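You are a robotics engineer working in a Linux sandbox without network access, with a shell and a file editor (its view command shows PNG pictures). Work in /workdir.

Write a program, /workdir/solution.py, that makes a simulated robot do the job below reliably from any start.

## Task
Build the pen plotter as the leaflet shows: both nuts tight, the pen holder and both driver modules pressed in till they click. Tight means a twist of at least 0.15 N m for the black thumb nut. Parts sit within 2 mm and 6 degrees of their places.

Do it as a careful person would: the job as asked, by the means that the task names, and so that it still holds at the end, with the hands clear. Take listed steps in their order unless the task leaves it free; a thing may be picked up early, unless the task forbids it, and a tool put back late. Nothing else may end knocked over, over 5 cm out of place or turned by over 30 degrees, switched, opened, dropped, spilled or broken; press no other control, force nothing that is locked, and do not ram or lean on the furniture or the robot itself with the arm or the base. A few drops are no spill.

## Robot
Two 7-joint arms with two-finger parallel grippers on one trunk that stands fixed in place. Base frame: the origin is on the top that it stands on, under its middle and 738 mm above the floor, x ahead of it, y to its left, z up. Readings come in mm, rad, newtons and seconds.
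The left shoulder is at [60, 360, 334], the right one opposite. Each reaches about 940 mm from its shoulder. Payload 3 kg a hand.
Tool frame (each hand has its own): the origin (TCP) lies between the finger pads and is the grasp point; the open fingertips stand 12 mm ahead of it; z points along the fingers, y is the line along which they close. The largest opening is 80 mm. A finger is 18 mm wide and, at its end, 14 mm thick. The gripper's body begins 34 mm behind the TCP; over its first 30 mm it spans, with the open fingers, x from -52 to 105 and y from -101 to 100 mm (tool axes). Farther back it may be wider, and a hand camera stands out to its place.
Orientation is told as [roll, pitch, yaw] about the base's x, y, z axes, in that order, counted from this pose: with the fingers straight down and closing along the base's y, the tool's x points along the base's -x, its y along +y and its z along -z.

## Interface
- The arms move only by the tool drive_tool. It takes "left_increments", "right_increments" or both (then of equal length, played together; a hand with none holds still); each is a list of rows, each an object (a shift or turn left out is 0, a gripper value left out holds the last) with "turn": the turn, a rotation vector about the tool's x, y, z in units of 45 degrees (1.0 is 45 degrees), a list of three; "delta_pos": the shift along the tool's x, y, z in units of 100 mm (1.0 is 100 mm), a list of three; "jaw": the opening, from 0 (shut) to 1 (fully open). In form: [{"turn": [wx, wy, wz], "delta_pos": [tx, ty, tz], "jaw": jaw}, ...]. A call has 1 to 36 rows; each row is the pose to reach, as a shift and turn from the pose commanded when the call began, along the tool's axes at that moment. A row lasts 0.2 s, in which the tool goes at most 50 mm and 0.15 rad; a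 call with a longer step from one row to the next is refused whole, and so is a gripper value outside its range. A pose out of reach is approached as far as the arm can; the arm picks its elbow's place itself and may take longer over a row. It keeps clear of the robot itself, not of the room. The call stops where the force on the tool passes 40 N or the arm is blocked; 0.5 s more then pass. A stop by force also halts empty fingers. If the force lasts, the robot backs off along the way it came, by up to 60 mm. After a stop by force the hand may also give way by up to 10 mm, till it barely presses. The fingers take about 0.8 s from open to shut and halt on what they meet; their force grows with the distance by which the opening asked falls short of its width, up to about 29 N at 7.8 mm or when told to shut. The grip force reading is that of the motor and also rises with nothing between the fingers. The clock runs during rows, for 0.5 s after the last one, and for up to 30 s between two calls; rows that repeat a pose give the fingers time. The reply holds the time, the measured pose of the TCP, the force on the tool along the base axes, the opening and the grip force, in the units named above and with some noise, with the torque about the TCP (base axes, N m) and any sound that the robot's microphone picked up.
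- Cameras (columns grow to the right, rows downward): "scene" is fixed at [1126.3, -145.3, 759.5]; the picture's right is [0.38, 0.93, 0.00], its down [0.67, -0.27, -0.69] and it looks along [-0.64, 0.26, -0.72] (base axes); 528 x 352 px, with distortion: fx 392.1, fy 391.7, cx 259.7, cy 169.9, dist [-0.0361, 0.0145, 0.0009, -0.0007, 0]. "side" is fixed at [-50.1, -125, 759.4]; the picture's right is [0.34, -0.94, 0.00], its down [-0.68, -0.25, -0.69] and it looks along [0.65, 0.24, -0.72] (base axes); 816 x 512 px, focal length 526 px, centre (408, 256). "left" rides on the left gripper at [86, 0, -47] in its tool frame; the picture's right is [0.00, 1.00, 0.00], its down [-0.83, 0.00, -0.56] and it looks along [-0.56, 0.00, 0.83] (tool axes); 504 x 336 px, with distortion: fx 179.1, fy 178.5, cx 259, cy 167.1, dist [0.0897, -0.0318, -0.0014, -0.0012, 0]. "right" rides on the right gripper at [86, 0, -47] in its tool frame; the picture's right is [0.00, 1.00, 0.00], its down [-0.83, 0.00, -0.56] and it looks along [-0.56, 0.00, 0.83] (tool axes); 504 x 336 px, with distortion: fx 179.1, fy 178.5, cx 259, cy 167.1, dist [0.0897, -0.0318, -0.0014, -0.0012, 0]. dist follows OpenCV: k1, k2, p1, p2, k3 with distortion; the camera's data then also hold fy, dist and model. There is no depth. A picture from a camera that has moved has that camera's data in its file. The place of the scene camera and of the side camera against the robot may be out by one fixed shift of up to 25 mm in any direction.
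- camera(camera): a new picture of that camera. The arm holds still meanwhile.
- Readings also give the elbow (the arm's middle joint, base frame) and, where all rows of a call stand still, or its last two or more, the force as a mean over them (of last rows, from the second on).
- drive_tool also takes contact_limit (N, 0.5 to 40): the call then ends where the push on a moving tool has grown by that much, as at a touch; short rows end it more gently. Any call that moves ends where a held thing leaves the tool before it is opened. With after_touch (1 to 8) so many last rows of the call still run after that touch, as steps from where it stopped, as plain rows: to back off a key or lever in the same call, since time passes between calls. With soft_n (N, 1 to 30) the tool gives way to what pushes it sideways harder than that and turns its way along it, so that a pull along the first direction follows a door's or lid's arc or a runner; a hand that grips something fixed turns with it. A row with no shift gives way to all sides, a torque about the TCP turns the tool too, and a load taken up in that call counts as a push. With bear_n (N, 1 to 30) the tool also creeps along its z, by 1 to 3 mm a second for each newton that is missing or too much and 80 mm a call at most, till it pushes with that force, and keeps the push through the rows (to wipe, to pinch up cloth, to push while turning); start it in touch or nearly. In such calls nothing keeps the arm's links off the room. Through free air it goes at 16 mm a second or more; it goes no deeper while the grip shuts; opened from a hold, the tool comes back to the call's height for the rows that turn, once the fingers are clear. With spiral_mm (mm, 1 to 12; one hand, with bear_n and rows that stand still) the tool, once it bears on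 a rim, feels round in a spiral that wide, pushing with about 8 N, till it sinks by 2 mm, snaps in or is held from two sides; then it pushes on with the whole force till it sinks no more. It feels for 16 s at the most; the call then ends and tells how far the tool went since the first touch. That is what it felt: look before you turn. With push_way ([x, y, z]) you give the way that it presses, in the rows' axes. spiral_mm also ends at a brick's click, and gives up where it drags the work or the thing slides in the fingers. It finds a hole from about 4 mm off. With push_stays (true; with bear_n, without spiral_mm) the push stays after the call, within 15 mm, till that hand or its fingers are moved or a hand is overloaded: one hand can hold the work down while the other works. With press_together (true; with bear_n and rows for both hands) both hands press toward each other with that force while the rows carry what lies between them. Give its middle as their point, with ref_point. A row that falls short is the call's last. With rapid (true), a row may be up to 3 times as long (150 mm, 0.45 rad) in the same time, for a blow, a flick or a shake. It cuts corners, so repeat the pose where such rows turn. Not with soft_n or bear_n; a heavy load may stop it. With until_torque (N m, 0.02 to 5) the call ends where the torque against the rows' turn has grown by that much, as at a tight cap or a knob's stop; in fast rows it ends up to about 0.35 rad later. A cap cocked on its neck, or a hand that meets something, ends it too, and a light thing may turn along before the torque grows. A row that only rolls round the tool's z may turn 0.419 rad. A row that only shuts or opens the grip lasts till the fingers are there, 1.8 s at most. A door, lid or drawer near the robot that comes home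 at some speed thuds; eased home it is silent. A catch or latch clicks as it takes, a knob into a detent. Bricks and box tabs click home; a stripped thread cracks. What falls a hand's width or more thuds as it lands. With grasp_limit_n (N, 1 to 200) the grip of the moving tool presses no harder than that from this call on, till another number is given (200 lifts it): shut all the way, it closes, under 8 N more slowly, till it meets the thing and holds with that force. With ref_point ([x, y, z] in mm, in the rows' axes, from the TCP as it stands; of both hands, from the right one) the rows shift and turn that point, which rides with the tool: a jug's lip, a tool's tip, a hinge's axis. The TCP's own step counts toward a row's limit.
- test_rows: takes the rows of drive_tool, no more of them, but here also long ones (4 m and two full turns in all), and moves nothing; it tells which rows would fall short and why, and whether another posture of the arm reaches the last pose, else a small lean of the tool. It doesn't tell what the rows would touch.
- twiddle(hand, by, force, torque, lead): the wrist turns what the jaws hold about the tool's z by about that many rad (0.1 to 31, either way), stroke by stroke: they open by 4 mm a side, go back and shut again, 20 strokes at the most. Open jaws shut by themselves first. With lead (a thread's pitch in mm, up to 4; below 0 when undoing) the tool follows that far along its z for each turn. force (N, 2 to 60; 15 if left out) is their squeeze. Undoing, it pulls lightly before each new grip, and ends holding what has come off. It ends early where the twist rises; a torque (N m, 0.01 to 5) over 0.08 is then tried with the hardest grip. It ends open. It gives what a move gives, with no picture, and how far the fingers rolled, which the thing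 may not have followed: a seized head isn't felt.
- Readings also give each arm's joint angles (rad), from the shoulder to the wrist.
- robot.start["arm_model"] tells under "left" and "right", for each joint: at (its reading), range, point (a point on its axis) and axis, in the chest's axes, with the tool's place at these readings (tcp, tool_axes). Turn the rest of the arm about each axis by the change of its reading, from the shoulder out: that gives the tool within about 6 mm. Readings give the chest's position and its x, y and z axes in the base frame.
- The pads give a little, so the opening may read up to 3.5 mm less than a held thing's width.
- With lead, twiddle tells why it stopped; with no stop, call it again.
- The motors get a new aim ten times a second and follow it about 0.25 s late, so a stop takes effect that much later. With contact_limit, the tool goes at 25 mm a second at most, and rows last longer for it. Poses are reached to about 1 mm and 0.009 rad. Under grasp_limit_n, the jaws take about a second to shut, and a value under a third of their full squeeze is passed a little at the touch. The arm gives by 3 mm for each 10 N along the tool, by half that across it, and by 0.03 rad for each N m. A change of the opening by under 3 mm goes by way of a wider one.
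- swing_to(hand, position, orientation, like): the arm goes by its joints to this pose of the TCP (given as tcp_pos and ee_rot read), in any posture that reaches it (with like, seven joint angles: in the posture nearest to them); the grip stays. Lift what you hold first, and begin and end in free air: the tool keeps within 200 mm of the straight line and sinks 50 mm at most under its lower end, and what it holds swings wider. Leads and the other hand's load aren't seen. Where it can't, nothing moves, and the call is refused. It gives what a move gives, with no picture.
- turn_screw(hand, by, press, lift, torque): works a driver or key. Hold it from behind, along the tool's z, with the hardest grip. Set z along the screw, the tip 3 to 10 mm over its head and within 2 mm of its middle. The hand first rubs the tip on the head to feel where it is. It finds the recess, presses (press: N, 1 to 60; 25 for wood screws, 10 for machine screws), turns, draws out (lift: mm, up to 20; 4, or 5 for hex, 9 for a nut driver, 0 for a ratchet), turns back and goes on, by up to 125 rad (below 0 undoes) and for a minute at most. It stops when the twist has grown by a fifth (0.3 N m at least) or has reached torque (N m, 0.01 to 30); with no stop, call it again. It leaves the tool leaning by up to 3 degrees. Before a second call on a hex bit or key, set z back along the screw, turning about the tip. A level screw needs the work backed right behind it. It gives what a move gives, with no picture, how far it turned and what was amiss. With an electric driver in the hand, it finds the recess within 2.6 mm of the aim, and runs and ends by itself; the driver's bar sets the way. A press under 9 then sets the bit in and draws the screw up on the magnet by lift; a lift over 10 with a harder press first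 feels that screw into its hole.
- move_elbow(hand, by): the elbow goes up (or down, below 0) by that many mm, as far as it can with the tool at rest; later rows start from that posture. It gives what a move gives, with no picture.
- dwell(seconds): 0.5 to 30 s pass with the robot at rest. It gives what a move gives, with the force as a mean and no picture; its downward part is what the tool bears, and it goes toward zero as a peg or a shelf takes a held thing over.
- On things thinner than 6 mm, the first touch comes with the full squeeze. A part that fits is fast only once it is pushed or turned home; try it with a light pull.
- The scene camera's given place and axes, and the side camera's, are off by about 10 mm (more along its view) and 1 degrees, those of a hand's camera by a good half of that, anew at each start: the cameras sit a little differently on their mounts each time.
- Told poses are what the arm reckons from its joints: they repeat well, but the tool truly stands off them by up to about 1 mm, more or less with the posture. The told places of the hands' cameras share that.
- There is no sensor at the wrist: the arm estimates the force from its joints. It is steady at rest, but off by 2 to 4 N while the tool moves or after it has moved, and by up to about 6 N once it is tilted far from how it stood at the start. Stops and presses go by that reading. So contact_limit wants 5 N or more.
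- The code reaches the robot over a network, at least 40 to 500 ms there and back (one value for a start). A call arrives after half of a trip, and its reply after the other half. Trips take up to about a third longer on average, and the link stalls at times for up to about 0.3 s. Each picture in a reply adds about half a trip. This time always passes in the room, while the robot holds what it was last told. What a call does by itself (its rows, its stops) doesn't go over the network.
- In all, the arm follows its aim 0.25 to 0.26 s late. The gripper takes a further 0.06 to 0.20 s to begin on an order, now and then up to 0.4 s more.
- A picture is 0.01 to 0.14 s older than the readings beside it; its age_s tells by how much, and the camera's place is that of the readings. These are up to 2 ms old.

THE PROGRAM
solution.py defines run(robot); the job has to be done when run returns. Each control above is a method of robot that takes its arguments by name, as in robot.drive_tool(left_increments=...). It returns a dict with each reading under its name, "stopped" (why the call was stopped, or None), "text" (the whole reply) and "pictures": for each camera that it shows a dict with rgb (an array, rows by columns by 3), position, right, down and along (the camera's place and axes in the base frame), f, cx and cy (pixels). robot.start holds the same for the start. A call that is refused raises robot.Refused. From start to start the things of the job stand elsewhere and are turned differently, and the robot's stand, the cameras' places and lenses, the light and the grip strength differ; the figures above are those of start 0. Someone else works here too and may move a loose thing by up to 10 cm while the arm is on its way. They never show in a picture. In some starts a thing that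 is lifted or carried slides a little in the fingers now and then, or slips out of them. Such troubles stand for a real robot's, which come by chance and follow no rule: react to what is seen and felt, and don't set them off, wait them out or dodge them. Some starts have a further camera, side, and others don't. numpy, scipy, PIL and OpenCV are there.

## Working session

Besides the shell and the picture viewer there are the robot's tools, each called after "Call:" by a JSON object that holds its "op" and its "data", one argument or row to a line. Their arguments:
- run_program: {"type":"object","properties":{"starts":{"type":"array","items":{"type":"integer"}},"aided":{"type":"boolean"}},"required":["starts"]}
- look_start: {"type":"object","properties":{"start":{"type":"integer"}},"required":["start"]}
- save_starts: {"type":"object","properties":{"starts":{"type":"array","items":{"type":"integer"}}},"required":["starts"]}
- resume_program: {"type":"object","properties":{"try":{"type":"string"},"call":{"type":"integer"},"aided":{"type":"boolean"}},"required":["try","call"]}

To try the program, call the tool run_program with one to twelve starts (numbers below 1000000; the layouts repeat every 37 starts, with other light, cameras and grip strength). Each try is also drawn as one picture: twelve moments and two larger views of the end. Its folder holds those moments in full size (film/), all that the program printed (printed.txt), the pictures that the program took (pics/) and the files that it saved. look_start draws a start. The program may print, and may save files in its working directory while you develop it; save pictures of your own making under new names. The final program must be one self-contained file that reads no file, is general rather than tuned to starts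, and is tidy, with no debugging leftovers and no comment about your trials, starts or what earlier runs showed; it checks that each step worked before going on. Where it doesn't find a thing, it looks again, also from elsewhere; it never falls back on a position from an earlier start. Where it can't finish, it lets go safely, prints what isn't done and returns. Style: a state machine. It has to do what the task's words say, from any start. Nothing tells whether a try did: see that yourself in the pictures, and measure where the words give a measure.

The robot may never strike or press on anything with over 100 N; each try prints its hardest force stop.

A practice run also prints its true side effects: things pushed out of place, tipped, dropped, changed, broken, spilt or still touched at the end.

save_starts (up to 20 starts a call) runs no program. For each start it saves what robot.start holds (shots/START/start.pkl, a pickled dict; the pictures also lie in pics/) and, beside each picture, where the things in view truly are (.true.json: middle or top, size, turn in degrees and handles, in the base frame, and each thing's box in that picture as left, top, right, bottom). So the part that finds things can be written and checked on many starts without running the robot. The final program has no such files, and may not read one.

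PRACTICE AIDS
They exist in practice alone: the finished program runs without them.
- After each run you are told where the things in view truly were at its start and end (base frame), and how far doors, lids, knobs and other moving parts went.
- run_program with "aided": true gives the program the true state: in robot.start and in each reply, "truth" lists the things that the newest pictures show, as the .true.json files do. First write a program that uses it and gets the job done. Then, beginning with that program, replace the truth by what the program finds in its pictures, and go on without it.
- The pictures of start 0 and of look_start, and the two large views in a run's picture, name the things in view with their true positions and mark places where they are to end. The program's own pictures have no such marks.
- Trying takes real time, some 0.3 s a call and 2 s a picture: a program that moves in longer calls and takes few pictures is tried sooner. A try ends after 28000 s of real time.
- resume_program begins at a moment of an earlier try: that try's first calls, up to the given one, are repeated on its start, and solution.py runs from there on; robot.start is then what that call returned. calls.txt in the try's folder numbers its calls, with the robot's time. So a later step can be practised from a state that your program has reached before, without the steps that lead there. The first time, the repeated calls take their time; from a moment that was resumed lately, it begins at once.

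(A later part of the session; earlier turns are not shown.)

```bash
cd /workdir; cat src/k_job.py
```

```text
# ----------------------------------------------------------------------------
# The job, as a state machine: each state is a method that gives the next one
# ----------------------------------------------------------------------------

PARKED = {'left': hand_pose(600, 330, 400), 'right': hand_pose(450, -480, 330)}
SURVEY = [(650, 110, 270, 0, 0), (720, 170, 260, -90, 10), (520, 200, 260, -90, 10), (330, 190, 260, -90, 10),
          (420, 110, 260, -170, 10), (330, 100, 260, -5, 10), (520, 90, 280, 85, 15)]
CALIBRATION = [(380, 0, 240, 0, 10), (480, -40, 240, 90, 15), (560, 20, 220, 170, 10)]
FAR, NEAR = 220, 85
LOW_FLOOR, HIGH_FLOOR = 40, 115
SEATED = 2.0
NUT_TRAVEL = 6.3
MOST_TRIES, MOST_SEARCHES, MOST_TROUBLES = 24, 3, 80


def around(point, reach):
    return point[0] - reach, point[0] + reach, point[1] - reach, point[1] + reach


class Job:
    def __init__(self, robot):
        self.robot = robot
        self.left, self.right = Arm(robot, 'left'), Arm(robot, 'right')
        self.bench = Bench(robot)
        self.arm = self.left
        self.due = self.plan = self.origin = self.hold = self.hold_seen = None
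        self.tries, self.setbacks = Counter(), []
        self.troubles = self.fumbles = 0
        self.inspected = self.ending = False
        self.state = self.survey

    def run(self):
        while self.state and self.troubles < MOST_TROUBLES:
            log('==', self.state.__name__, self.plan and self.plan.step.name)
            checkpoint(self, self.state)
            try:
                self.state = self.state()
            except (Trouble, self.robot.Refused) as trouble:
                print(f'{self.state.__name__}: {trouble}')
                log('TROUBLE', trouble)
                self.troubles += 1
                self.state = self.recover
        undone = [step.name for step in STEPS if not self.bench.mounted(step.name)]
        print(f'not done: {", ".join(undone)}' if undone else 'the plotter is built')

    # Moving and looking

    def travel(self, goal, floor, step=40, opening=None):
        arm = self.arm
        arm.lift_elbow()
        load = apply(self.hold, arm.load.kind.cloud) if arm.load else None
        poses = arm.lines([arm.aim] + way(arm, goal, self.bench.cloud(arm.load), floor, load), step)
        poses = thinned(poses, step)
        while poses:
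            count = arm.steady(poses)
            arm.move(*poses[:count], step=step + 5, opening=opening)
            poses = poses[count:]
            if poses:
                arm.lift_elbow()
        log('  elbow %.0f' % arm.elbow_side(arm.kinematics(arm.joints)[1])[0], arm.joints)

    def use(self, arm):
        """Parks the other arm, and measures this one's camera if that is yet to be done."""
        if arm is not self.arm:
            self.travel(PARKED[self.arm.side], 280)
            self.arm = arm
        if not arm.calibrated:
            views = self.look_from([camera_at(*place) for place in CALIBRATION], 170)
            quality = self.bench.adjust(views, self.bench.known(), (12, 9, 7, 5, 3, 2, 1.5), 0.3, arm.mount)
            log('calibrated', quality, to_twist(arm.mount.T))
            if quality < SURE:
                raise Trouble(f'the {arm.side} camera does not show what was expected')
            arm.calibrated = True

    def look_from(self, tools, floor=HIGH_FLOOR):
        views = []
        for tool in tools:
            self.travel(tool, floor, opening=FULL_OPEN)
            views.append(self.bench.view(self.arm))
        return views

    def look_round(self, point, distance):
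        """Views of a point from several sides; none if neither hand gets there."""
        for arm in (self.left, self.right):
            if len(lookouts(arm, self.bench, point, distance)) > 1:
                self.use(arm)
                return self.look_from(lookouts(arm, self.bench, point, distance))
        return []

    def look_over(self):
        return self.look_from([camera_at(*place) for place in SURVEY], 170)

    # Finding

    def survey(self):
        left, self.bench = self.left, Bench(self.robot)
        self.right.move(PARKED['right'], step=45)
        left.move(raised(left.aim, 380 - left.aim[2, 3]), hand_pose(600, 150, 380), step=45)
        quality = self.bench.take_stock(self.look_over(), left)
        log('stock', quality, to_twist(left.mount.T), [t.kind.name for t in self.bench.things if t.lost])
        if quality < SURE:
            raise Trouble('the pictures of the bench do not agree')
        left.calibrated = True
        return self.choose

    def wanted(self):
        """The lost thing to search for next: each one once, and again those that the work can't do without."""
        lost = [thing for thing in self.bench.things if thing.lost]
        needed = [BASE] + [self.due.kind] if self.due else [BASE]
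        for thing in self.bench.known(*self.bench.plotter()[1:]):
            needed = [kind for kind in needed if kind is not thing.kind]
        lost = [thing for thing in lost if thing.searches < (MOST_SEARCHES if thing.kind in needed else 1)]
        return min(lost, key=lambda thing: (thing.searches, thing.kind is not BASE), default=None)

    def search(self):
        """Looks for a lost thing round the place where it was, and then all over the bench."""
        thing = self.wanted()
        thing.searches += 1
        ruled_out = []
        if thing.T is not None:
            place = np.r_[thing.middle[:2], 20]
            self.spot(thing, self.look_round(place, FAR + 30 * (thing.searches - 1)), around(place, 200), ruled_out)
        if thing.lost:
            self.use(self.left)
            self.spot(thing, self.look_over(), BENCH, ruled_out)
        thing.upset = True
        return self.choose

    def spot(self, thing, views, area, ruled_out):
        """Finds a thing in views from afar; one that may lie any way up is then looked at from near by."""
        bench = self.bench
        if not views:
            return
        if thing is bench.base and len(bench.plotter()) > 1:
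            return bench.find_plotter(views, area)
        bench.notice(views, [other for other in bench.known(*bench.plotter()) if other.kind is not LEAFLET])
        bench.find(views, [other for other in bench.things if other.lost and not (other.upset and other.kind.pinches)
                           and (other is not bench.base or len(bench.plotter()) == 1)], area)
        was = thing.T
        for _ in range(2 if thing.lost and thing.kind.pinches else 0):
            thing.T, _ = bench.hunt(views, thing, area, ruled_out)
            near = self.look_round(thing.middle, NEAR)
            if near:
                if norm(thing.middle - bench.base.middle) < 200:
                    bench.measure_plotter(near)
                T, quality = bench.hunt(near, thing, around(thing.middle, 30 + thing.kind.size / 3))
                log('  hunted', thing.kind.name, '%.2f' % quality, apply(T, thing.kind.middle), 'lean %.0f yaw %.0f' % (lean_of(T), yaw_of(T)))
                for view in near: keep_picture(view, [s for s in bench.sights([view], thing, [T]) if not s.match(1.5)])
                if quality > SURE:
                    return bench.put(thing, T)
            ruled_out.append(thing.middle)
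            thing.T = was

    # Planning

    def choose(self):
        bench, self.plan, self.origin = self.bench, None, None
        self.due = step = next((step for step in STEPS if not bench.mounted(step.name)), None)
        if self.ending:
            return self.finish
        if self.wanted():
            return self.search
        if step is None:
            return self.finish if self.inspected else self.inspect
        self.tries[step.name] += 1
        if bench.base.lost or self.tries[step.name] > MOST_TRIES:
            return self.give_up
        for part in bench.known(*bench.plotter()):
            if part.kind is step.kind and bench.is_seated(step, part.T) and (part.fastened or not step.fastening):
                part.step = step
                return self.choose
        self.plan = plan = next_move(bench, self.left, self.right, step, self.setbacks)
        if plan is None and self.setbacks:
            self.setbacks = []
            return self.choose
        if plan is None:
            return self.give_up
        log('plan %.0f' % plan.cost, plan.arm.side, plan.part.kind.name, plan.step.name, 'w %.0f' % plan.grip.width, plan.grip.tool[:3, 3], 'turns %.0f %.0f' % (plan.source_turn, plan.target_turn), 'from', attitude(self.grasp_pose()), 'to', attitude(bench.seat(plan.step) @ pose(yaw=plan.target_turn) @ plan.grip.tool), 'lean %.0f -> %.0f' % (lean_of(plan.part.T), lean_of(bench.seat(plan.step))))
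        return self.approach

    # Picking up

    def grasp_pose(self):
        return self.plan.part.T @ pose(yaw=self.plan.source_turn) @ self.plan.grip.tool

    def approach(self):
        """Comes down toward the part, and measures it again from two heights."""
        self.use(self.plan.arm)
        arm, bench, part, grip = self.arm, self.bench, self.plan.part, self.plan.grip
        tool = self.grasp_pose()
        away = grip.away(tool)
        self.travel(shifted(tool, away * np.clip(124 - tool[2, 3], 50, HOVER)), HIGH_FLOOR, 35, FULL_OPEN)
        points = apply(part.T, part.kind.cloud) - tool[:3, 3]
        close = 22 + max(5, (points @ away)[norm(np.cross(points, away), axis=1) < 65].max())
        roomy = hand_clearance(shifted(tool, away * close), hand_shape(FULL_OPEN), bench.cloud(part)) > 8
        if not roomy:
            arm.set_opening(grip.opening)
        for opening in (FULL_OPEN if roomy else grip.opening, grip.opening):
            bench.check(bench.view(arm), part)
            if part.lost or self.wanted():
                return self.choose
            arm.move(shifted(self.grasp_pose(), away * close), step=20, opening=opening)
        return self.grasp

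    def grasp(self):
        arm, bench, plan = self.arm, self.bench, self.plan
        part, goal = plan.part, self.grasp_pose()
        self.origin, self.hold = part.T, None
        if arm.feel(goal, 4) and apart(arm.tool, goal)[0] > 2:
            raise Trouble('the fingers met something on their way')
        arm.set_opening(0)
        if not -4 < arm.gap - plan.grip.width < 2.5:
            raise Trouble(f'the fingers closed to {arm.gap:.0f} mm')
        centred = shifted(goal, goal[:3, 1] * ((arm.tool - goal)[:3, 3] @ goal[:3, 1]))
        self.hold = inv(arm.tool) @ centred @ inv(plan.grip.tool)
        arm.load, arm.load_gap, part.fastened, self.fumbles = part, arm.gap, False, 0
        view = bench.view(arm)
        seen = Unknown(np.eye(4), spread((1.5, 0.5, 2), (0.5, 4, 1)))
        sights = bench.sights([view], part, view.hand + [seen, self.hold])
        fit(sights, [seen])
        log('  gripped %.2f' % agreement(sights), to_twist(seen.T) * [1, 1, 1, 57, 57, 57])
        keep_picture(view, sights)
        self.hold_seen = seen.T @ self.hold
        if plan.step.parent and bench.has_entered(plan.step, part.T):
            turns = part.kind.turns(bench.seat(plan.step))
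            plan.target_turn = min(turns, key=lambda turn: apart(self.seated_tool(turn), arm.tool)[1])
            return self.insert
        return self.lift

    def lift(self):
        """Frees the part, straight up unless something overhangs it."""
        arm, part = self.arm, self.plan.part
        points = apply(arm.tool, np.vstack([hand_shape(arm.gap).cloud(8), apply(self.hold, part.kind.cloud)]))
        overhung = not self.plan.grip.plumb and Relief(self.bench.cloud(part), 0).rise(points) > 30
        way_out = -arm.tool[:3, 2] * 70 if overhung else Z * (8 + RACK_DEPTH.get(part.kind, 4))
        if arm.feel(shifted(arm.aim, way_out), 5, 15):
            arm.load = self.hold = None
            raise Trouble(f'the {part.kind.name} does not come free')
        return self.carry

    # Putting in place

    def seated_tool(self, turn=None):
        turn = self.plan.target_turn if turn is None else turn
        return self.bench.seat(self.plan.step) @ pose(yaw=turn) @ inv(self.hold)

    def height_left(self):
        return (self.arm.tool @ self.hold)[2, 3] - self.bench.seat(self.plan.step)[2, 3]

    def carry(self):
        floor = HIGH_FLOOR if self.bench.base.lost else LOW_FLOOR
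        self.travel(raised(self.seated_tool(), self.plan.step.stroke + MARGIN), floor, 25)
        return self.align

    def follow_slide(self, view):
        """Fits the held part to a view; what has changed since it was gripped is a slide in the fingers."""
        down = unit(-self.arm.tool[2, :3] * (1, 0, 1))
        F, fits = frame(np.c_[np.cross(Y, down), Y, down], 8 * Z), []
        for depth in (0, 3, 6, 9):
            slide = Unknown(pose(z=depth), spread((0.3 if self.plan.grip.plumb else 2, 0.2, 2), (0.3, 3, 0.3)))
            sights = self.bench.sights([view], self.plan.part, view.hand + [F, slide, inv(F) @ self.hold_seen])
            fits.append((fit(sights, [slide], (4, 2.5, 1.5)) - 0.005 * depth, slide.T))
        quality, slide = max(fits, key=lambda f: f[0])
        distance, angle = apart(slide, np.eye(4))
        log('  load', np.array([f[0] for f in fits]), to_twist(slide) * [1, 1, 1, 57, 57, 57], 'middle', apply(self.arm.tool @ F @ slide @ inv(F) @ self.hold, self.plan.part.kind.middle))
        if quality > SURE - 0.1 and (distance > 1 or angle > 1.5):
            log('  SLID')
            self.hold, self.hold_seen = (F @ slide @ inv(F) @ hold for hold in (self.hold, self.hold_seen))

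    def align(self):
        """Measures part and plotter from just above the seat, and brings the part down to its mouth."""
        arm, bench, step = self.arm, self.bench, self.plan.step
        for above in (4, 2) if step.parent else (4,):
            view = bench.view(arm)
            self.follow_slide(view)
            view.blockers.append((step.kind.shape, view.hand + [self.hold_seen]))
            if step.parent and bench.measure_plotter([view]) < SURE:
                bench.lose(bench.base)
                return self.set_down
            if step.fastening == 'screw' and lean_of(self.hold @ DOWN) > 3:
                return self.set_down
            arm.feel(raised(self.seated_tool(), step.stroke + above), 4, 8)
        return self.insert

    def insert(self):
        arm, step = self.arm, self.plan.step
        arm.heard, rim = '', step.stroke - 2.5
        arm.feel(raised(self.seated_tool(), max(-3, min(step.stroke - 9, self.height_left() - 3))), 1.2, 8)
        log('  left %.1f' % self.height_left(), (arm.tool - self.seated_tool())[:2, 3])
        if not step.parent:
            return self.release
        if self.height_left() > rim:
            arm.push(10, 1.5)
            log('  pushed %.1f' % self.height_left(), (arm.tool - self.seated_tool())[:2, 3])
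        if self.height_left() > rim and step.fastening != 'screw':
            arm.push(10, 1, spiral_mm=3)
            log('  spiral %.1f' % self.height_left(), (arm.tool - self.seated_tool())[:2, 3])
        if step.fastening:
            return self.click if step.fastening == 'click' else self.screw
        for _ in range(3):
            if self.height_left() > SEATED:
                arm.feel(raised(arm.tool, -self.height_left() - 4), 3, 10)
                log('  on %.1f' % self.height_left(), (arm.tool - self.seated_tool())[:2, 3])
            if self.height_left() > SEATED:
                arm.push(10, 1.5)
        if self.height_left() > SEATED:
            raise Trouble(f'the {step.name} does not go in')
        return self.release

    def click(self):
        arm = self.arm
        for force in (25, 30):
            if 'snap' not in arm.heard:
                arm.push(force, 2)
                log('  clicked %.1f' % self.height_left(), arm.heard)
        if 'snap' not in arm.heard and self.height_left() > 1:
            raise Trouble(f'the {self.plan.step.name} does not click in')
        self.plan.part.fastened = True
        return self.release

    def screw(self):
        """Runs the nut down two turns at a time, and in between sets the hand back on the stud's axis."""
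        arm, bench, part, step = self.arm, self.bench, self.plan.part, self.plan.step
        arm.load, self.hold = None, inv(self.plan.grip.tool)
        for _ in range(8):
            stop = arm.read(self.robot.twiddle(hand=arm.side, by=13, lead=1.0, torque=0.25))['stopped'] or ''
            view, part.T = bench.view(arm), raised(bench.seat(step), NUT_TRAVEL / 2)
            bench.measure_plotter([view])
            quality, shown, part.T = bench.try_at([view], part, raised(bench.seat(step), 3), (6, 4, 2, 1.5), 0.5, 0, 4)
            log('  twiddle %.1f' % self.height_left(), (arm.tool - self.seated_tool())[:2, 3], '%.2f %.2f' % (quality, shown), np.array(bench.off_seat(step, part.T)))
            if quality < GONE and shown > 0.3:
                raise Trouble(f'the {step.name} is not on its stud')
            if 'torque asked' in stop or 'too hard' in stop:
                part.fastened = True
                return self.release
            arm.move(hand_pose(*raised(self.seated_tool(), NUT_TRAVEL)[:3, 3], heading_of(arm.aim)), step=5)
        raise Trouble(f'the {step.name} does not get tight')

    def withdraw(self):
        """Opens the fingers and backs away."""
        arm, grip = self.arm, self.plan.grip
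        arm.load = None
        arm.set_opening(max(arm.gap, grip.opening))
        arm.move(shifted(arm.aim, grip.away(arm.aim) * (30 if grip.plumb else 70)), step=10)

    def release(self):
        bench, part, step = self.bench, self.plan.part, self.plan.step
        as_planned = step.name != 'landing' and abs(self.height_left()) < 4
        part.T = bench.seat(step) if step.parent or as_planned else self.arm.tool @ self.hold
        if step.parent:
            part.step, self.inspected = step, False
        elif not as_planned:
            bench.lose(part, part.kind.toppled(bench.seat(step)))
        self.withdraw()
        if step.parent:
            view = bench.view(self.arm)
            bench.measure_plotter([view])
            bench.confirm([view], part)
        return self.choose

    # Recovering

    def recover(self):
        """After a trouble: tries again with what the hand holds, or else frees the hand and plans anew."""
        arm, plan = self.arm, self.plan
        self.tries[self.due.name if self.due else 'look'] += 1
        self.ending |= self.tries['look'] > MOST_TRIES
        if not self.left.calibrated:
            return self.survey if self.tries['look'] < MOST_SEARCHES else None
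        if arm.holds():
            self.fumbles += 1
            return (self.carry, self.set_down, self.set_down, self.let_go)[min(self.fumbles, 4) - 1]
        if plan and not arm.load:
            self.setbacks.append(plan)
        if plan and self.origin is not None and not plan.part.step:
            seats = [raised(self.bench.seat(plan.step), height) for height in (0, 4)] if plan.step.parent else []
            self.bench.lose(plan.part, self.origin, *seats)
            if arm.load:
                plan.part.T = shifted(arm.tool @ self.hold, -Z * (arm.tool @ self.hold)[2, 3])
        return self.back_off

    def back_off(self):
        try:
            if self.plan and self.origin is not None:
                self.withdraw()
        finally:
            self.arm.load = self.plan = self.origin = None
        return self.choose

    def set_down(self):
        """Takes the held part to the mat, to begin with it afresh."""
        arm, plan = self.arm, self.plan
        if plan.step.parent:
            self.setbacks.append(plan)
        grip = Grip(inv(self.hold), plan.grip.width)
        self.plan = Mover(self.bench, plan.part, []).landing(arm, grip, arm.aim) or plan
        return self.let_go if self.plan is plan else self.carry

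    def let_go(self):
        """Lowers the held part onto whatever is under it, and leaves it there."""
        arm, part = self.arm, self.plan.part
        if self.fumbles < 5:
            arm.feel(raised(arm.aim, -apply(arm.aim @ self.hold, part.kind.corners)[:, 2].min()), 5, 8)
        part.T = arm.tool @ self.hold
        self.bench.lose(part, part.T)
        return self.back_off

    # Ending

    def inspect(self):
        """Looks at the whole plotter once more; what is amiss is then searched for and done again."""
        bench = self.bench
        views = self.look_round(apply(bench.base.T, 50 * Z), 150)
        if views and bench.measure_plotter(views) < SURE:
            bench.lose(bench.base)
        else:
            for part in bench.plotter()[1:]:
                if part.step and not part.fastened:
                    bench.confirm(views, part)
        self.inspected = True
        return self.choose

    def give_up(self):
        print(f'cannot get on with the {self.due.name}')
        self.ending = True
        return self.finish

    def finish(self):
        self.ending = True
        self.use(self.left)
        self.travel(hand_pose(*HUB, 300), 200)
        return None


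def run(robot):
    Job(robot).run()
```

```bash
cd /workdir; cat src/a_geometry.py src/b_shape.py src/c_parts.py
```

```text
import itertools
from collections import Counter
from dataclasses import dataclass
from functools import cache, cached_property

import cv2
import numpy as np
from scipy import ndimage
from scipy.spatial import ConvexHull, cKDTree
from scipy.spatial.transform import Rotation

# ----------------------------------------------------------------------------
# Poses: 4 x 4 matrices, lengths in mm, angles in degrees unless said otherwise
# ----------------------------------------------------------------------------

X, Y, Z = np.eye(3)
inv = np.linalg.inv
norm = np.linalg.norm


def frame(rotation, origin=(0, 0, 0)):
    T = np.eye(4)
    T[:3, :3], T[:3, 3] = rotation, origin
    return T


def pose(x=0, y=0, z=0, yaw=0, pitch=0, roll=0):
    return frame(Rotation.from_euler('xyz', [roll, pitch, yaw], degrees=True).as_matrix(), (x, y, z))


def from_twist(twist):
    """The pose of a shift (mm) followed by a rotation vector (rad)."""
    return frame(Rotation.from_rotvec(twist[3:]).as_matrix(), twist[:3])


def to_twist(T):
    return np.r_[T[:3, 3], Rotation.from_matrix(T[:3, :3]).as_rotvec()]


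def apply(T, points):
    return np.asarray(points, float) @ T[:3, :3].T + T[:3, 3]


def shifted(T, shift):
    return frame(T[:3, :3], T[:3, 3] + shift)


def raised(T, height):
    return shifted(T, Z * height)


def yaw_of(T):
    return np.degrees(np.arctan2(T[1, 0], T[0, 0]))


def lean_of(T):
    return np.degrees(np.arccos(np.clip(T[2, 2], -1, 1)))


def unit(vector):
    return vector / norm(vector)


def wrap(angle):
    return (angle + 180) % 360 - 180


def apart(A, B):
    """Distance and angle between two poses."""
    twist = to_twist(inv(A) @ B)
    return norm(twist[:3]), np.degrees(norm(twist[3:]))


def between(A, B, share):
    return A @ from_twist(to_twist(inv(A) @ B) * share)


def outside(hull, points):
    """About how far each point lies outside a convex hull; below 0 inside."""
    return (points @ hull.equations[:, :-1].T + hull.equations[:, -1]).max(-1)


def farthest_apart(points, count):
    chosen = [points[norm(points - points.mean(0), axis=1).argmax()]]
    while len(chosen) < count:
        chosen.append(points[cKDTree(chosen).query(points)[0].argmax()])
    return np.array(chosen)


def spread(shift, turn):
    """Standard deviations of a pose: three shifts (mm) and three turns (degrees)."""
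    return np.r_[np.broadcast_to(shift, 3), np.radians(np.broadcast_to(turn, 3))]


# ----------------------------------------------------------------------------
# Shapes: coloured boxes and round bars, with the edges that a picture shows of them
# ----------------------------------------------------------------------------

EDGE_STEP = 1.5


class Shape:
    def __init__(self):
        self.boxes, self.box_colours = np.zeros((0, 2, 3)), []
        self.bars, self.bar_colours = [], []
        self.marks = []
        self.points = np.zeros((0, 3))
        self.tangents = np.zeros((0, 3))

    def line(self, a, b, trim=1.5):
        a, b = np.array(a, float), np.array(b, float)
        length = norm(b - a)
        if length > 2 * trim + 1:
            steps = np.linspace(trim, length - trim, min(70, int(length / EDGE_STEP + 0.37)))
            self._add_edge(a + np.outer(steps / length, b - a), (b - a) / length)
        return self

    def rectangle(self, x, y, z, width, depth):
        corners = [(x + i * width / 2, y + j * depth / 2, z) for i, j in ((-1, -1), (1, -1), (1, 1), (-1, 1))]
        for k in range(4):
            self.line(corners[k - 1], corners[k])
        return self

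    def circle(self, x, y, z, diameter):
        angles = np.linspace(0, 2 * np.pi, max(16, int(np.pi * diameter / EDGE_STEP)), endpoint=False)
        cos, sin, nil = np.cos(angles), np.sin(angles), 0 * angles
        self._add_edge(np.c_[cos, sin, nil] * diameter / 2 + (x, y, z), np.c_[-sin, cos, nil])
        return self

    def solid(self, colour, x, y, foot, top, width, depth):
        """A box without edges."""
        corners = [(x - width / 2, y - depth / 2, foot), (x + width / 2, y + depth / 2, top)]
        self.boxes = np.concatenate([self.boxes, [corners]])
        self.box_colours.append(colour)
        return self

    def block(self, colour, x, y, foot, top, width, depth, foot_edge=True):
        self.solid(colour, x, y, foot, top, width, depth).rectangle(x, y, top, width, depth)
        for i, j in itertools.product((-0.5, 0.5), repeat=2):
            self.line((x + i * width, y + j * depth, foot), (x + i * width, y + j * depth, top), 2)
        return self.rectangle(x, y, foot, width, depth) if foot_edge else self

    def pocket(self, colour, x, y, foot, top, width, depth, wall, mouth=1.3):
        """Four walls round a hollow whose visible rim lies `mouth` under their top."""
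        for side in (-1, 1):
            self.solid(colour, x + side * (width - wall) / 2, y, foot, top - mouth, wall, depth)
            self.solid(colour, x, y + side * (depth - wall) / 2, foot, top - mouth, width, wall)
            self.solid(colour, x + side * (width - 1) / 2, y, foot, top, 1, depth)
            self.solid(colour, x, y + side * (depth - 1) / 2, foot, top, width, 1)
        self.rectangle(x, y, top - mouth, width - 2 * wall, depth - 2 * wall)
        return self.rectangle(x, y, top, width, depth).rectangle(x, y, foot, width, depth)

    def bar(self, colour, start, axis, length, diameter, flanks=True):
        """A cylinder from `start` along the axis with that index."""
        self.bars.append((np.array(start, float), axis, length, diameter / 2, flanks))
        self.bar_colours.append(colour)
        return self

    def drum(self, colour, foot, top, diameter):
        self.circle(0, 0, foot, diameter).circle(0, 0, top, diameter)
        return self.bar(colour, (0, 0, foot), 2, top - foot, diameter)

    def label(self, colour, x, y, z, width, depth):
        self.marks.append((colour, np.array([x, y, z]), np.array([width / 2, depth / 2, 0.1]), np.inf))
        return self.rectangle(x, y, z, width, depth)

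    def hole(self, x, y, z, diameter):
        self.marks.append(('black', np.array([x, y, z]), np.array([diameter / 2, diameter / 2, 0.1]), 2))
        return self.circle(x, y, z, diameter)

    def _add_edge(self, points, tangents):
        self.points = np.vstack([self.points, points])
        self.tangents = np.vstack([self.tangents, np.broadcast_to(tangents, points.shape)])

    def edges(self, eye):
        """Points and tangents of all edges, the flanks of the bars as seen from `eye` included."""
        points, tangents = [self.points], [self.tangents]
        for start, axis, length, radius, flanks in self.bars:
            along = np.eye(3)[axis]
            toward = (eye - start) * (1 - along)
            distance = norm(toward)
            if not flanks or distance < radius + 2:
                continue
            toward /= distance
            cos = radius / distance
            steps = np.linspace(1, length - 1, max(2, int(length / EDGE_STEP + 0.37)))
            for side in (-1, 1):
                flank = radius * (cos * toward + side * np.sqrt(1 - cos * cos) * np.cross(along, toward))
                points.append(start + flank + np.outer(steps, along))
                tangents.append(np.tile(along, (len(steps), 1)))
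        return np.vstack(points), np.vstack(tangents)

    def depths(self, eye, rays, margin=0.0):
        """For each solid and ray from `eye`, the multiple of the ray at which it enters, or infinity."""
        rays = np.where(np.abs(rays) < 1e-9, 1e-9, rays)
        enter, leave = np.zeros((len(self.boxes), len(rays))), np.inf
        for k in range(3):
            a = (self.boxes[:, :1, k] - margin - eye[k]) / rays[:, k]
            b = (self.boxes[:, 1:, k] + margin - eye[k]) / rays[:, k]
            enter, leave = np.maximum(enter, np.minimum(a, b)), np.minimum(leave, np.maximum(a, b))
        depths = [np.where((0 < enter) & (enter < leave), enter, np.inf)]
        for start, axis, length, radius, _ in self.bars:
            across = [k for k in range(3) if k != axis]
            offset, flat = (eye - start)[across], rays[:, across]
            square = (flat * flat).sum(1)
            middle = -(flat @ offset) / square
            half = np.sqrt(np.maximum(middle ** 2 - (offset @ offset - (radius + margin) ** 2) / square, 0))
            a = (start[axis] - margin - eye[axis]) / rays[:, axis]
            b = (start[axis] + length + margin - eye[axis]) / rays[:, axis]
            enter, leave = np.maximum(middle - half, np.minimum(a, b)), np.minimum(middle + half, np.maximum(a, b))
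            depths.append(np.where((0 < enter) & (enter < leave), enter, np.inf))
        return np.vstack(depths)

    def hides(self, eye, points, margin):
        """Which of the points are hidden from `eye` by this shape, grown by `margin`."""
        rays = points - eye
        return self.depths(eye, rays, margin).min(0) < 1 - max(0.5, 3 * margin) / norm(rays, axis=1)

    def paint(self, eye, rays):
        """For each ray the index of the colour that it meets (-1 for none), and its depth."""
        depths = self.depths(eye, rays)
        depth = depths.min(0)
        hit = np.flatnonzero(np.isfinite(depth))
        colours = np.full(len(rays), -1)
        palette = np.array([COLOURS.index(colour) for colour in self.box_colours + self.bar_colours])
        colours[hit] = palette[depths[:, hit].argmin(0)]
        points = eye + rays[hit] * depth[hit, None]
        for colour, middle, half, order in self.marks:
            colours[hit[norm((points - middle) / half, order, axis=1) < 1]] = COLOURS.index(colour)
        return colours, depth

    def cloud(self, step):
        """Points all over the shape's solids, about `step` apart."""
        def run(low, high):
            return np.linspace(low, high, int((high - low) / step) + 2)
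        points = []
        for low, high in self.boxes:
            grid = np.stack(np.meshgrid(*map(run, low, high)), -1).reshape(-1, 3)
            points.append(grid[((grid == low) | (grid == high)).any(1)])
        for start, axis, length, radius, _ in self.bars:
            angles = np.linspace(0, 2 * np.pi, 4 * max(3, int(2 * radius / step)), endpoint=False)
            ring = np.roll(np.c_[0 * angles, np.cos(angles), np.sin(angles)], axis, 1) * radius
            points += [start + ring + k * np.eye(3)[axis] for k in run(0, length)]
        return np.vstack(points)

    @cached_property
    def probes(self):
        """A few hundred points spread through the shape's outline, to sample its colours by."""
        points = self.cloud(np.ptp(self.cloud(50), axis=0).max() / 50)
        points = points[np.random.default_rng(0).permutation(len(points))[:300]]
        return points + 0.06 * (points.mean(0) - points)

    def centre_of_mass(self):
        masses = [np.prod(high - low) for low, high in self.boxes]
        masses += [np.pi * radius ** 2 * length for _, _, length, radius, _ in self.bars]
        middles = [*self.boxes.mean(1)]
        middles += [start + np.eye(3)[axis] * length / 2 for start, axis, length, *_ in self.bars]
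        return np.average(middles, 0, masses)

    def distances(self, points):
        """How far each point lies outside the shape; below 0 inside."""
        beyond = np.maximum(self.boxes[:, None, 0] - points, points - self.boxes[:, None, 1])
        for start, axis, length, radius, _ in self.bars:
            along, across = (points - start)[:, axis], norm(np.delete(points - start, axis, 1), axis=1)
            beyond = np.concatenate([beyond, [np.c_[across - radius, -along, along - length]]])
        return (norm(np.maximum(beyond, 0), axis=2) + np.minimum(beyond.max(2), 0)).min(0)


# ----------------------------------------------------------------------------
# The kit. Each part's frame has x to the right, y to the back and z up from its foot,
# as the part sits in the plotter; the base's origin lies on its top face.
# ----------------------------------------------------------------------------

# Each colour as ranges of warmth, greenness and brightness: logarithms, counted from the mat's.
TONES = {
    'mat': ((-0.04, 0.025), (-0.02, 0.02), (-0.6, 0.3)),
    'steel': ((0.05, 0.14), (-0.04, 0.02), (-0.55, 0.5)),
    'grey': ((0.05, 0.3), (-0.01, 0.04), (-0.9, 0.5)),
    'slate': ((-0.1, 0.2), (-0.04, 0.1), (-3, -0.45)),
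    'black': ((-0.4, 1.8), (-0.3, 0.5), (-3, -0.85)),
    'plug': ((-0.1, 0.3), (-0.08, 0.1), (-3, -0.35)),
    'white': ((0, 0.18), (-0.04, 0.03), (0.27, 0.9)),
    'paper': ((0.11, 0.24), (-0.02, 0.04), (-0.7, 0.5)),
    'cream': ((0.23, 0.5), (0.045, 0.12), (-0.3, 0.5)),
    'teal': ((-0.7, -0.15), (0.06, 0.35), (-1.4, 0.2)),
    'red': ((0.3, 1.4), (-0.5, -0.09), (-1.3, 0.3)),
    'yellow': ((0.85, 2.3), (0.22, 0.8), (-1.4, 0.4)),
    'purple': ((-0.5, 0.25), (-0.8, -0.2), (-1.6, 0.2)),
    'blue': ((-1.5, -0.35), (-0.25, 0.02), (-1.4, 0.1)),
    'orange': ((0.45, 1.3), (-0.04, 0.11), (-0.6, 0.4)),
    'brass': ((0.2, 1.2), (0, 0.22), (-1.0, 0.2)),
    'wood': ((0.42, 0.9), (0.01, 0.12), (-1.1, 0.3)),
    'table': ((0.25, 1.1), (0, 0.16), (-1.1, 0.5)),
}
TONE_SOFTNESS = (0.025, 0.025, 0.15)
COLOURS = list(TONES)
MAT_TOP = 2.0
STUDS = ((-88, 30), (88, 30))


def base_shape():
    shape = Shape().block('steel', 0, 0, -12, -1, 212, 170).label('cream', -71, -70.9, -1, 60.4, 11.2)
    for x, y in ((-18, 57), (-18, -57), (44, -66.4), (88, -66.4)):
        shape.bar('steel', (x, y, 0), 2, 6, 5.2)
    for x, y in STUDS:
        shape.bar('steel', (x, y, 0), 2, 82, 5.8)
    return shape


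def sled_shape():
    shape = Shape().block('slate', 0, 0, 0, 7.7, 56, 130).hole(-18, 57, 7.7, 6.6).hole(-18, -57, 7.7, 6.6)
    shape.hole(-18, 57, 0, 6.6).hole(-18, -57, 0, 6.6)
    shape.pocket('slate', 14, 48, 7.7, 13.7, 25, 25, 3).block('grey', -6, -18, 7.7, 21.6, 30, 40, False)
    shape.bar('grey', (-23, -48, 9.3), 1, 96, 3, False).bar('grey', (3, -48, 9.3), 1, 84, 3, False)
    return shape.bar('grey', (-6, -6, 21.6), 2, 5, 5).bar('grey', (-6, -30, 21.6), 2, 5, 5)


def motor_shape():
    shape = Shape().block('grey', 0, 0, 0.4, 17.3, 16.9, 16.9).label('orange', 0, 2, 17.3, 10.1, 8.2)
    return shape.bar('brass', (0, -59, 10), 1, 50, 2.9)


def bed_shape():
    shape = Shape().block('white', 0, 0, 0, 8.9, 58, 58)
    return shape.label('red', 0, 26, 8.9, 22, 4).label('red', 0, -26, 8.9, 22, 4)


def controller_shape():
    shape = Shape().block('red', 0, 0, 0, 8.8, 58, 42).hole(-22, -14, 8.8, 6).hole(22, -14, 8.8, 6)
    shape.hole(-22, -14, 0, 6).hole(22, -14, 0, 6)
    return shape.pocket('black', -14, 6, 8.8, 15.7, 19.2, 12.2, 2.3).pocket('black', 14, 6, 8.8, 15.7, 19.2, 12.2, 2.3)


def module_shape():
    shape = Shape().block('plug', 0, 0, 0, 7.3, 14, 7).block('purple', 0, 0, 7.3, 11.2, 20, 15)
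    for k in range(-2, 3):
        shape.block('purple', 3.17 * k, 0, 11.2, 21, 1.4, 13, False)
    return shape


def spacer_shape():
    return Shape().drum('grey', 0, 63.8, 19.8).hole(0, 0, 63.8, 6.4).hole(0, 0, 0, 6.4)


def gantry_shape():
    shape = Shape().block('teal', 0, 0, 0, 9.8, 202, 36).hole(-88, 0, 9.8, 6.7).hole(88, 0, 9.8, 6.7)
    shape.hole(-88, 0, 0, 6.7).hole(88, 0, 0, 6.7)
    shape.pocket('slate', 46, 5, 9.8, 15.8, 25, 25, 3).pocket('slate', -6, -6, 9.8, 19.8, 20, 14, 2.9)
    return shape.bar('grey', (-69, 14, 11.5), 0, 97, 3, False)


def nut_shape():
    shape = Shape().drum('slate', 5.3, 14.5, 24.2).hole(0, 0, 14.5, 6.2)
    return shape.bar('slate', (0, 0, 0), 2, 5.3, 13, False).circle(0, 0, 0, 12.6).hole(0, 0, 0, 6.6)


def holder_shape():
    shape = Shape().block('yellow', 0, 0, 10, 24, 22, 60).block('yellow', 0, 23, 0, 10, 14, 8)
    return shape.hole(0, -19, 24, 10.5).hole(0, -19, 10, 10.5)


def pen_shape():
    shape = Shape().bar('blue', (0, 0, 8), 2, 55, 9.5).bar('blue', (0, 0, 0), 2, 8, 4, False)
    return shape.bar('blue', (0, 0, 63), 2, 29, 14.6).circle(0, 0, 63, 14.6).bar('blue', (0, 0, 92), 2, 3, 9, False)


def rack_shape():
    return Shape().block('wood', 0, 0, 0, 16, 100, 160).block('wood', 28, 29, 16, 40, 26, 26)


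def leaflet_shape():
    return Shape().block('paper', 0, 148.5, -3, 0, 420, 297, False)


def hand_shape(gap):
    """The gripper in its tool frame; the first four boxes are the fingers."""
    shape = Shape()
    for side in (-1, 1):
        shape.solid('black', 0, side * (gap / 2 + 7), -6, 12, 19, 14)
        shape.solid('grey', 0, side * (gap / 2 + 13), -34, -6, 23, 26)
    shape.solid('grey', 0, 0, -60, -34, 44, 204).solid('grey', 0, 0, -126, -60, 54, 208)
    shape.solid('grey', 0, 0, -126, -55, 66, 90).solid('grey', 0, 22, -170, -115, 88, 132)
    shape.solid('black', -40.5, 0, -84, -43, 25, 38)
    return shape.solid('black', 87.5, 0, -84, -46, 37, 26).solid('black', 52.5, 0, -98, -62, 55, 12)


@dataclass
class Pinch:
    """Where the fingers may take a part: closing along its x or y, their tips one of `floors` above its foot."""
    across: str
    width: float
    floors: tuple
    height: float
    shifts: tuple = (0,)
    cost: float = 0
    centre: tuple = (0, 0)


class Kind:
    """A sort of part. `rest` is how it lies as supplied, and it looks the same after a turn by `symmetry`."""

    def __init__(self, name, shape, rest, symmetry, pinches=()):
        self.name, self.shape, self.rest, self.symmetry, self.pinches = name, shape, rest, symmetry, pinches
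        self.size = np.ptp(shape.cloud(50), axis=0).max()
        self.cloud = shape.cloud(np.clip(self.size / 40, 3, 8))
        self.middle = (self.cloud.min(0) + self.cloud.max(0)) / 2
        self.balance = shape.centre_of_mass()
        self.hull = ConvexHull(self.cloud)
        self.corners = self.cloud[self.hull.vertices]
        turns = [pose(roll=180)] if symmetry == ROUND else [pose(roll=180), pose(pitch=180), pose(yaw=180)]
        turns += [pose(pitch=90), pose(pitch=-90)] * (name in ('motor', 'module'))
        self.flips = [pose(*self.middle) @ turn @ pose(*-self.middle) for turn in turns]

    def settle(self, downs):
        """For directions of gravity in the part's frame, those that hold once it has toppled to rest."""
        normals = self.hull.equations[:, :3]
        heights = -normals @ self.balance - self.hull.equations[:, 3]
        for _ in range(6):
            downs = normals[(downs @ (normals.T / heights)).argmax(1)]
        return downs

    def toppled(self, T):
        """The pose to which it tips from T on a level surface."""
        down = T[:3, :3] @ self.settle(-T[2:3, :3])[0]
        corners = apply(T, self.corners)
        pivot = corners[corners[:, 2].argmin()]
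        T = frame(Rotation.align_vectors([-Z], [down])[0].as_matrix(), pivot) @ pose(*-pivot) @ T
        return raised(T, pivot[2] - apply(T, self.corners)[:, 2].min())

    def stands(self, T):
        """Whether it stands on its foot in the pose T."""
        return max(T[2, 2], -T[2, :3] @ self.settle(-Z[None])[0]) > np.cos(np.radians(2.5))

    def turns(self, T):
        """The turns about its own axis that leave it looking as it does in the pose T."""
        return np.arange(0, 360, self.symmetry) if self.symmetry else np.arange(0, 360, 15) - yaw_of(T)


ROUND = 0
ON_MAT = pose(z=MAT_TOP)
BASE = Kind('base', base_shape(), pose(z=18), 360)
RACK = Kind('rack', rack_shape(), ON_MAT, 360)
LEAFLET = Kind('leaflet', leaflet_shape(), pose(z=4, roll=62.5), 360)
SLED = Kind('sled', sled_shape(), ON_MAT, 360, [
    Pinch('x', 56, (1.5, 3.5), 5, (-8, -16, 0, -24)), Pinch('y', 40, (12, 15), 17, cost=3, centre=(-6, -18))])
MOTOR = Kind('motor', motor_shape(), ON_MAT, 360, [
    Pinch('x', 18, (7.5, 10.5), 12, (-1,)), Pinch('y', 18, (12.7,), 15, cost=6)])
BED = Kind('bed', bed_shape(), ON_MAT, 180, [
    Pinch('x', 58, (1.5, 4), 5, (0, -8, 8)), Pinch('y', 58, (1.5, 4), 5, (0, -8, 8))])
CONTROLLER = Kind('controller', controller_shape(), ON_MAT, 360, [
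    Pinch('y', 42, (1.5, 4), 5, (0, -6, -12, -16)), Pinch('x', 58, (1.5, 4), 5, (0, -6, 6))])
MODULE = Kind('module', module_shape(), pose(z=11), 180, [Pinch('x', 14, (13.5,), 17), Pinch('y', 13, (13.2,), 17)])
SPACER = Kind('spacer', spacer_shape(), ON_MAT, ROUND, [Pinch('y', 20, (46,), 55)])
GANTRY = Kind('gantry', gantry_shape(), ON_MAT, 360, [Pinch('y', 36, (1.5, 4.5), 6, (2, -8, 12))])
NUT = Kind('nut', nut_shape(), ON_MAT, ROUND, [Pinch('y', 24, (3,), 10)])
HOLDER = Kind('holder', holder_shape(), pose(z=8), 360, [
    Pinch('x', 22, (12, 16), 19, (14, 0, 20)), Pinch('y', 60, (12, 15, 17.5), 19, (0, -4))])
PEN = Kind('pen', pen_shape(), pose(z=8), ROUND, [Pinch('y', 15, (70,), 80)])
RACK_DEPTH = {MODULE: 8, HOLDER: 11, PEN: 36}


@dataclass
class Step:
    """A step of the leaflet: a part goes `stroke` mm down onto its `seat` in the frame of an earlier step's part."""
    name: str
    kind: Kind
    parent: str
    seat: np.ndarray
    stroke: float
    fastening: str = None


STEPS = [
    Step('sled', SLED, 'base', pose(), 6),
    Step('sled motor', MOTOR, 'sled', pose(14, 48, 8), 6),
    Step('paper bed', BED, 'sled', pose(-6, -18, 22), 6),
    Step('controller', CONTROLLER, 'base', pose(66, -52.4), 6),
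    Step('right module', MODULE, 'controller', pose(14, 6, 9), 7, 'click'),
    Step('left module', MODULE, 'controller', pose(-14, 6, 9), 7, 'click'),
    Step('left spacer', SPACER, 'base', pose(*STUDS[0]), 82),
    Step('right spacer', SPACER, 'base', pose(*STUDS[1]), 82),
    Step('gantry', GANTRY, 'base', pose(0, 30, 64), 18),
    Step('left nut', NUT, 'base', pose(*STUDS[0], 74), 8, 'screw'),
    Step('right nut', NUT, 'base', pose(*STUDS[1], 74), 8, 'screw'),
    Step('gantry motor', MOTOR, 'gantry', pose(46, 5, 10, -90), 6),
    Step('pen holder', HOLDER, 'gantry', pose(-6, -29, 10), 10, 'click'),
    Step('pen', PEN, 'pen holder', pose(0, -19, -39), 63),
]
```

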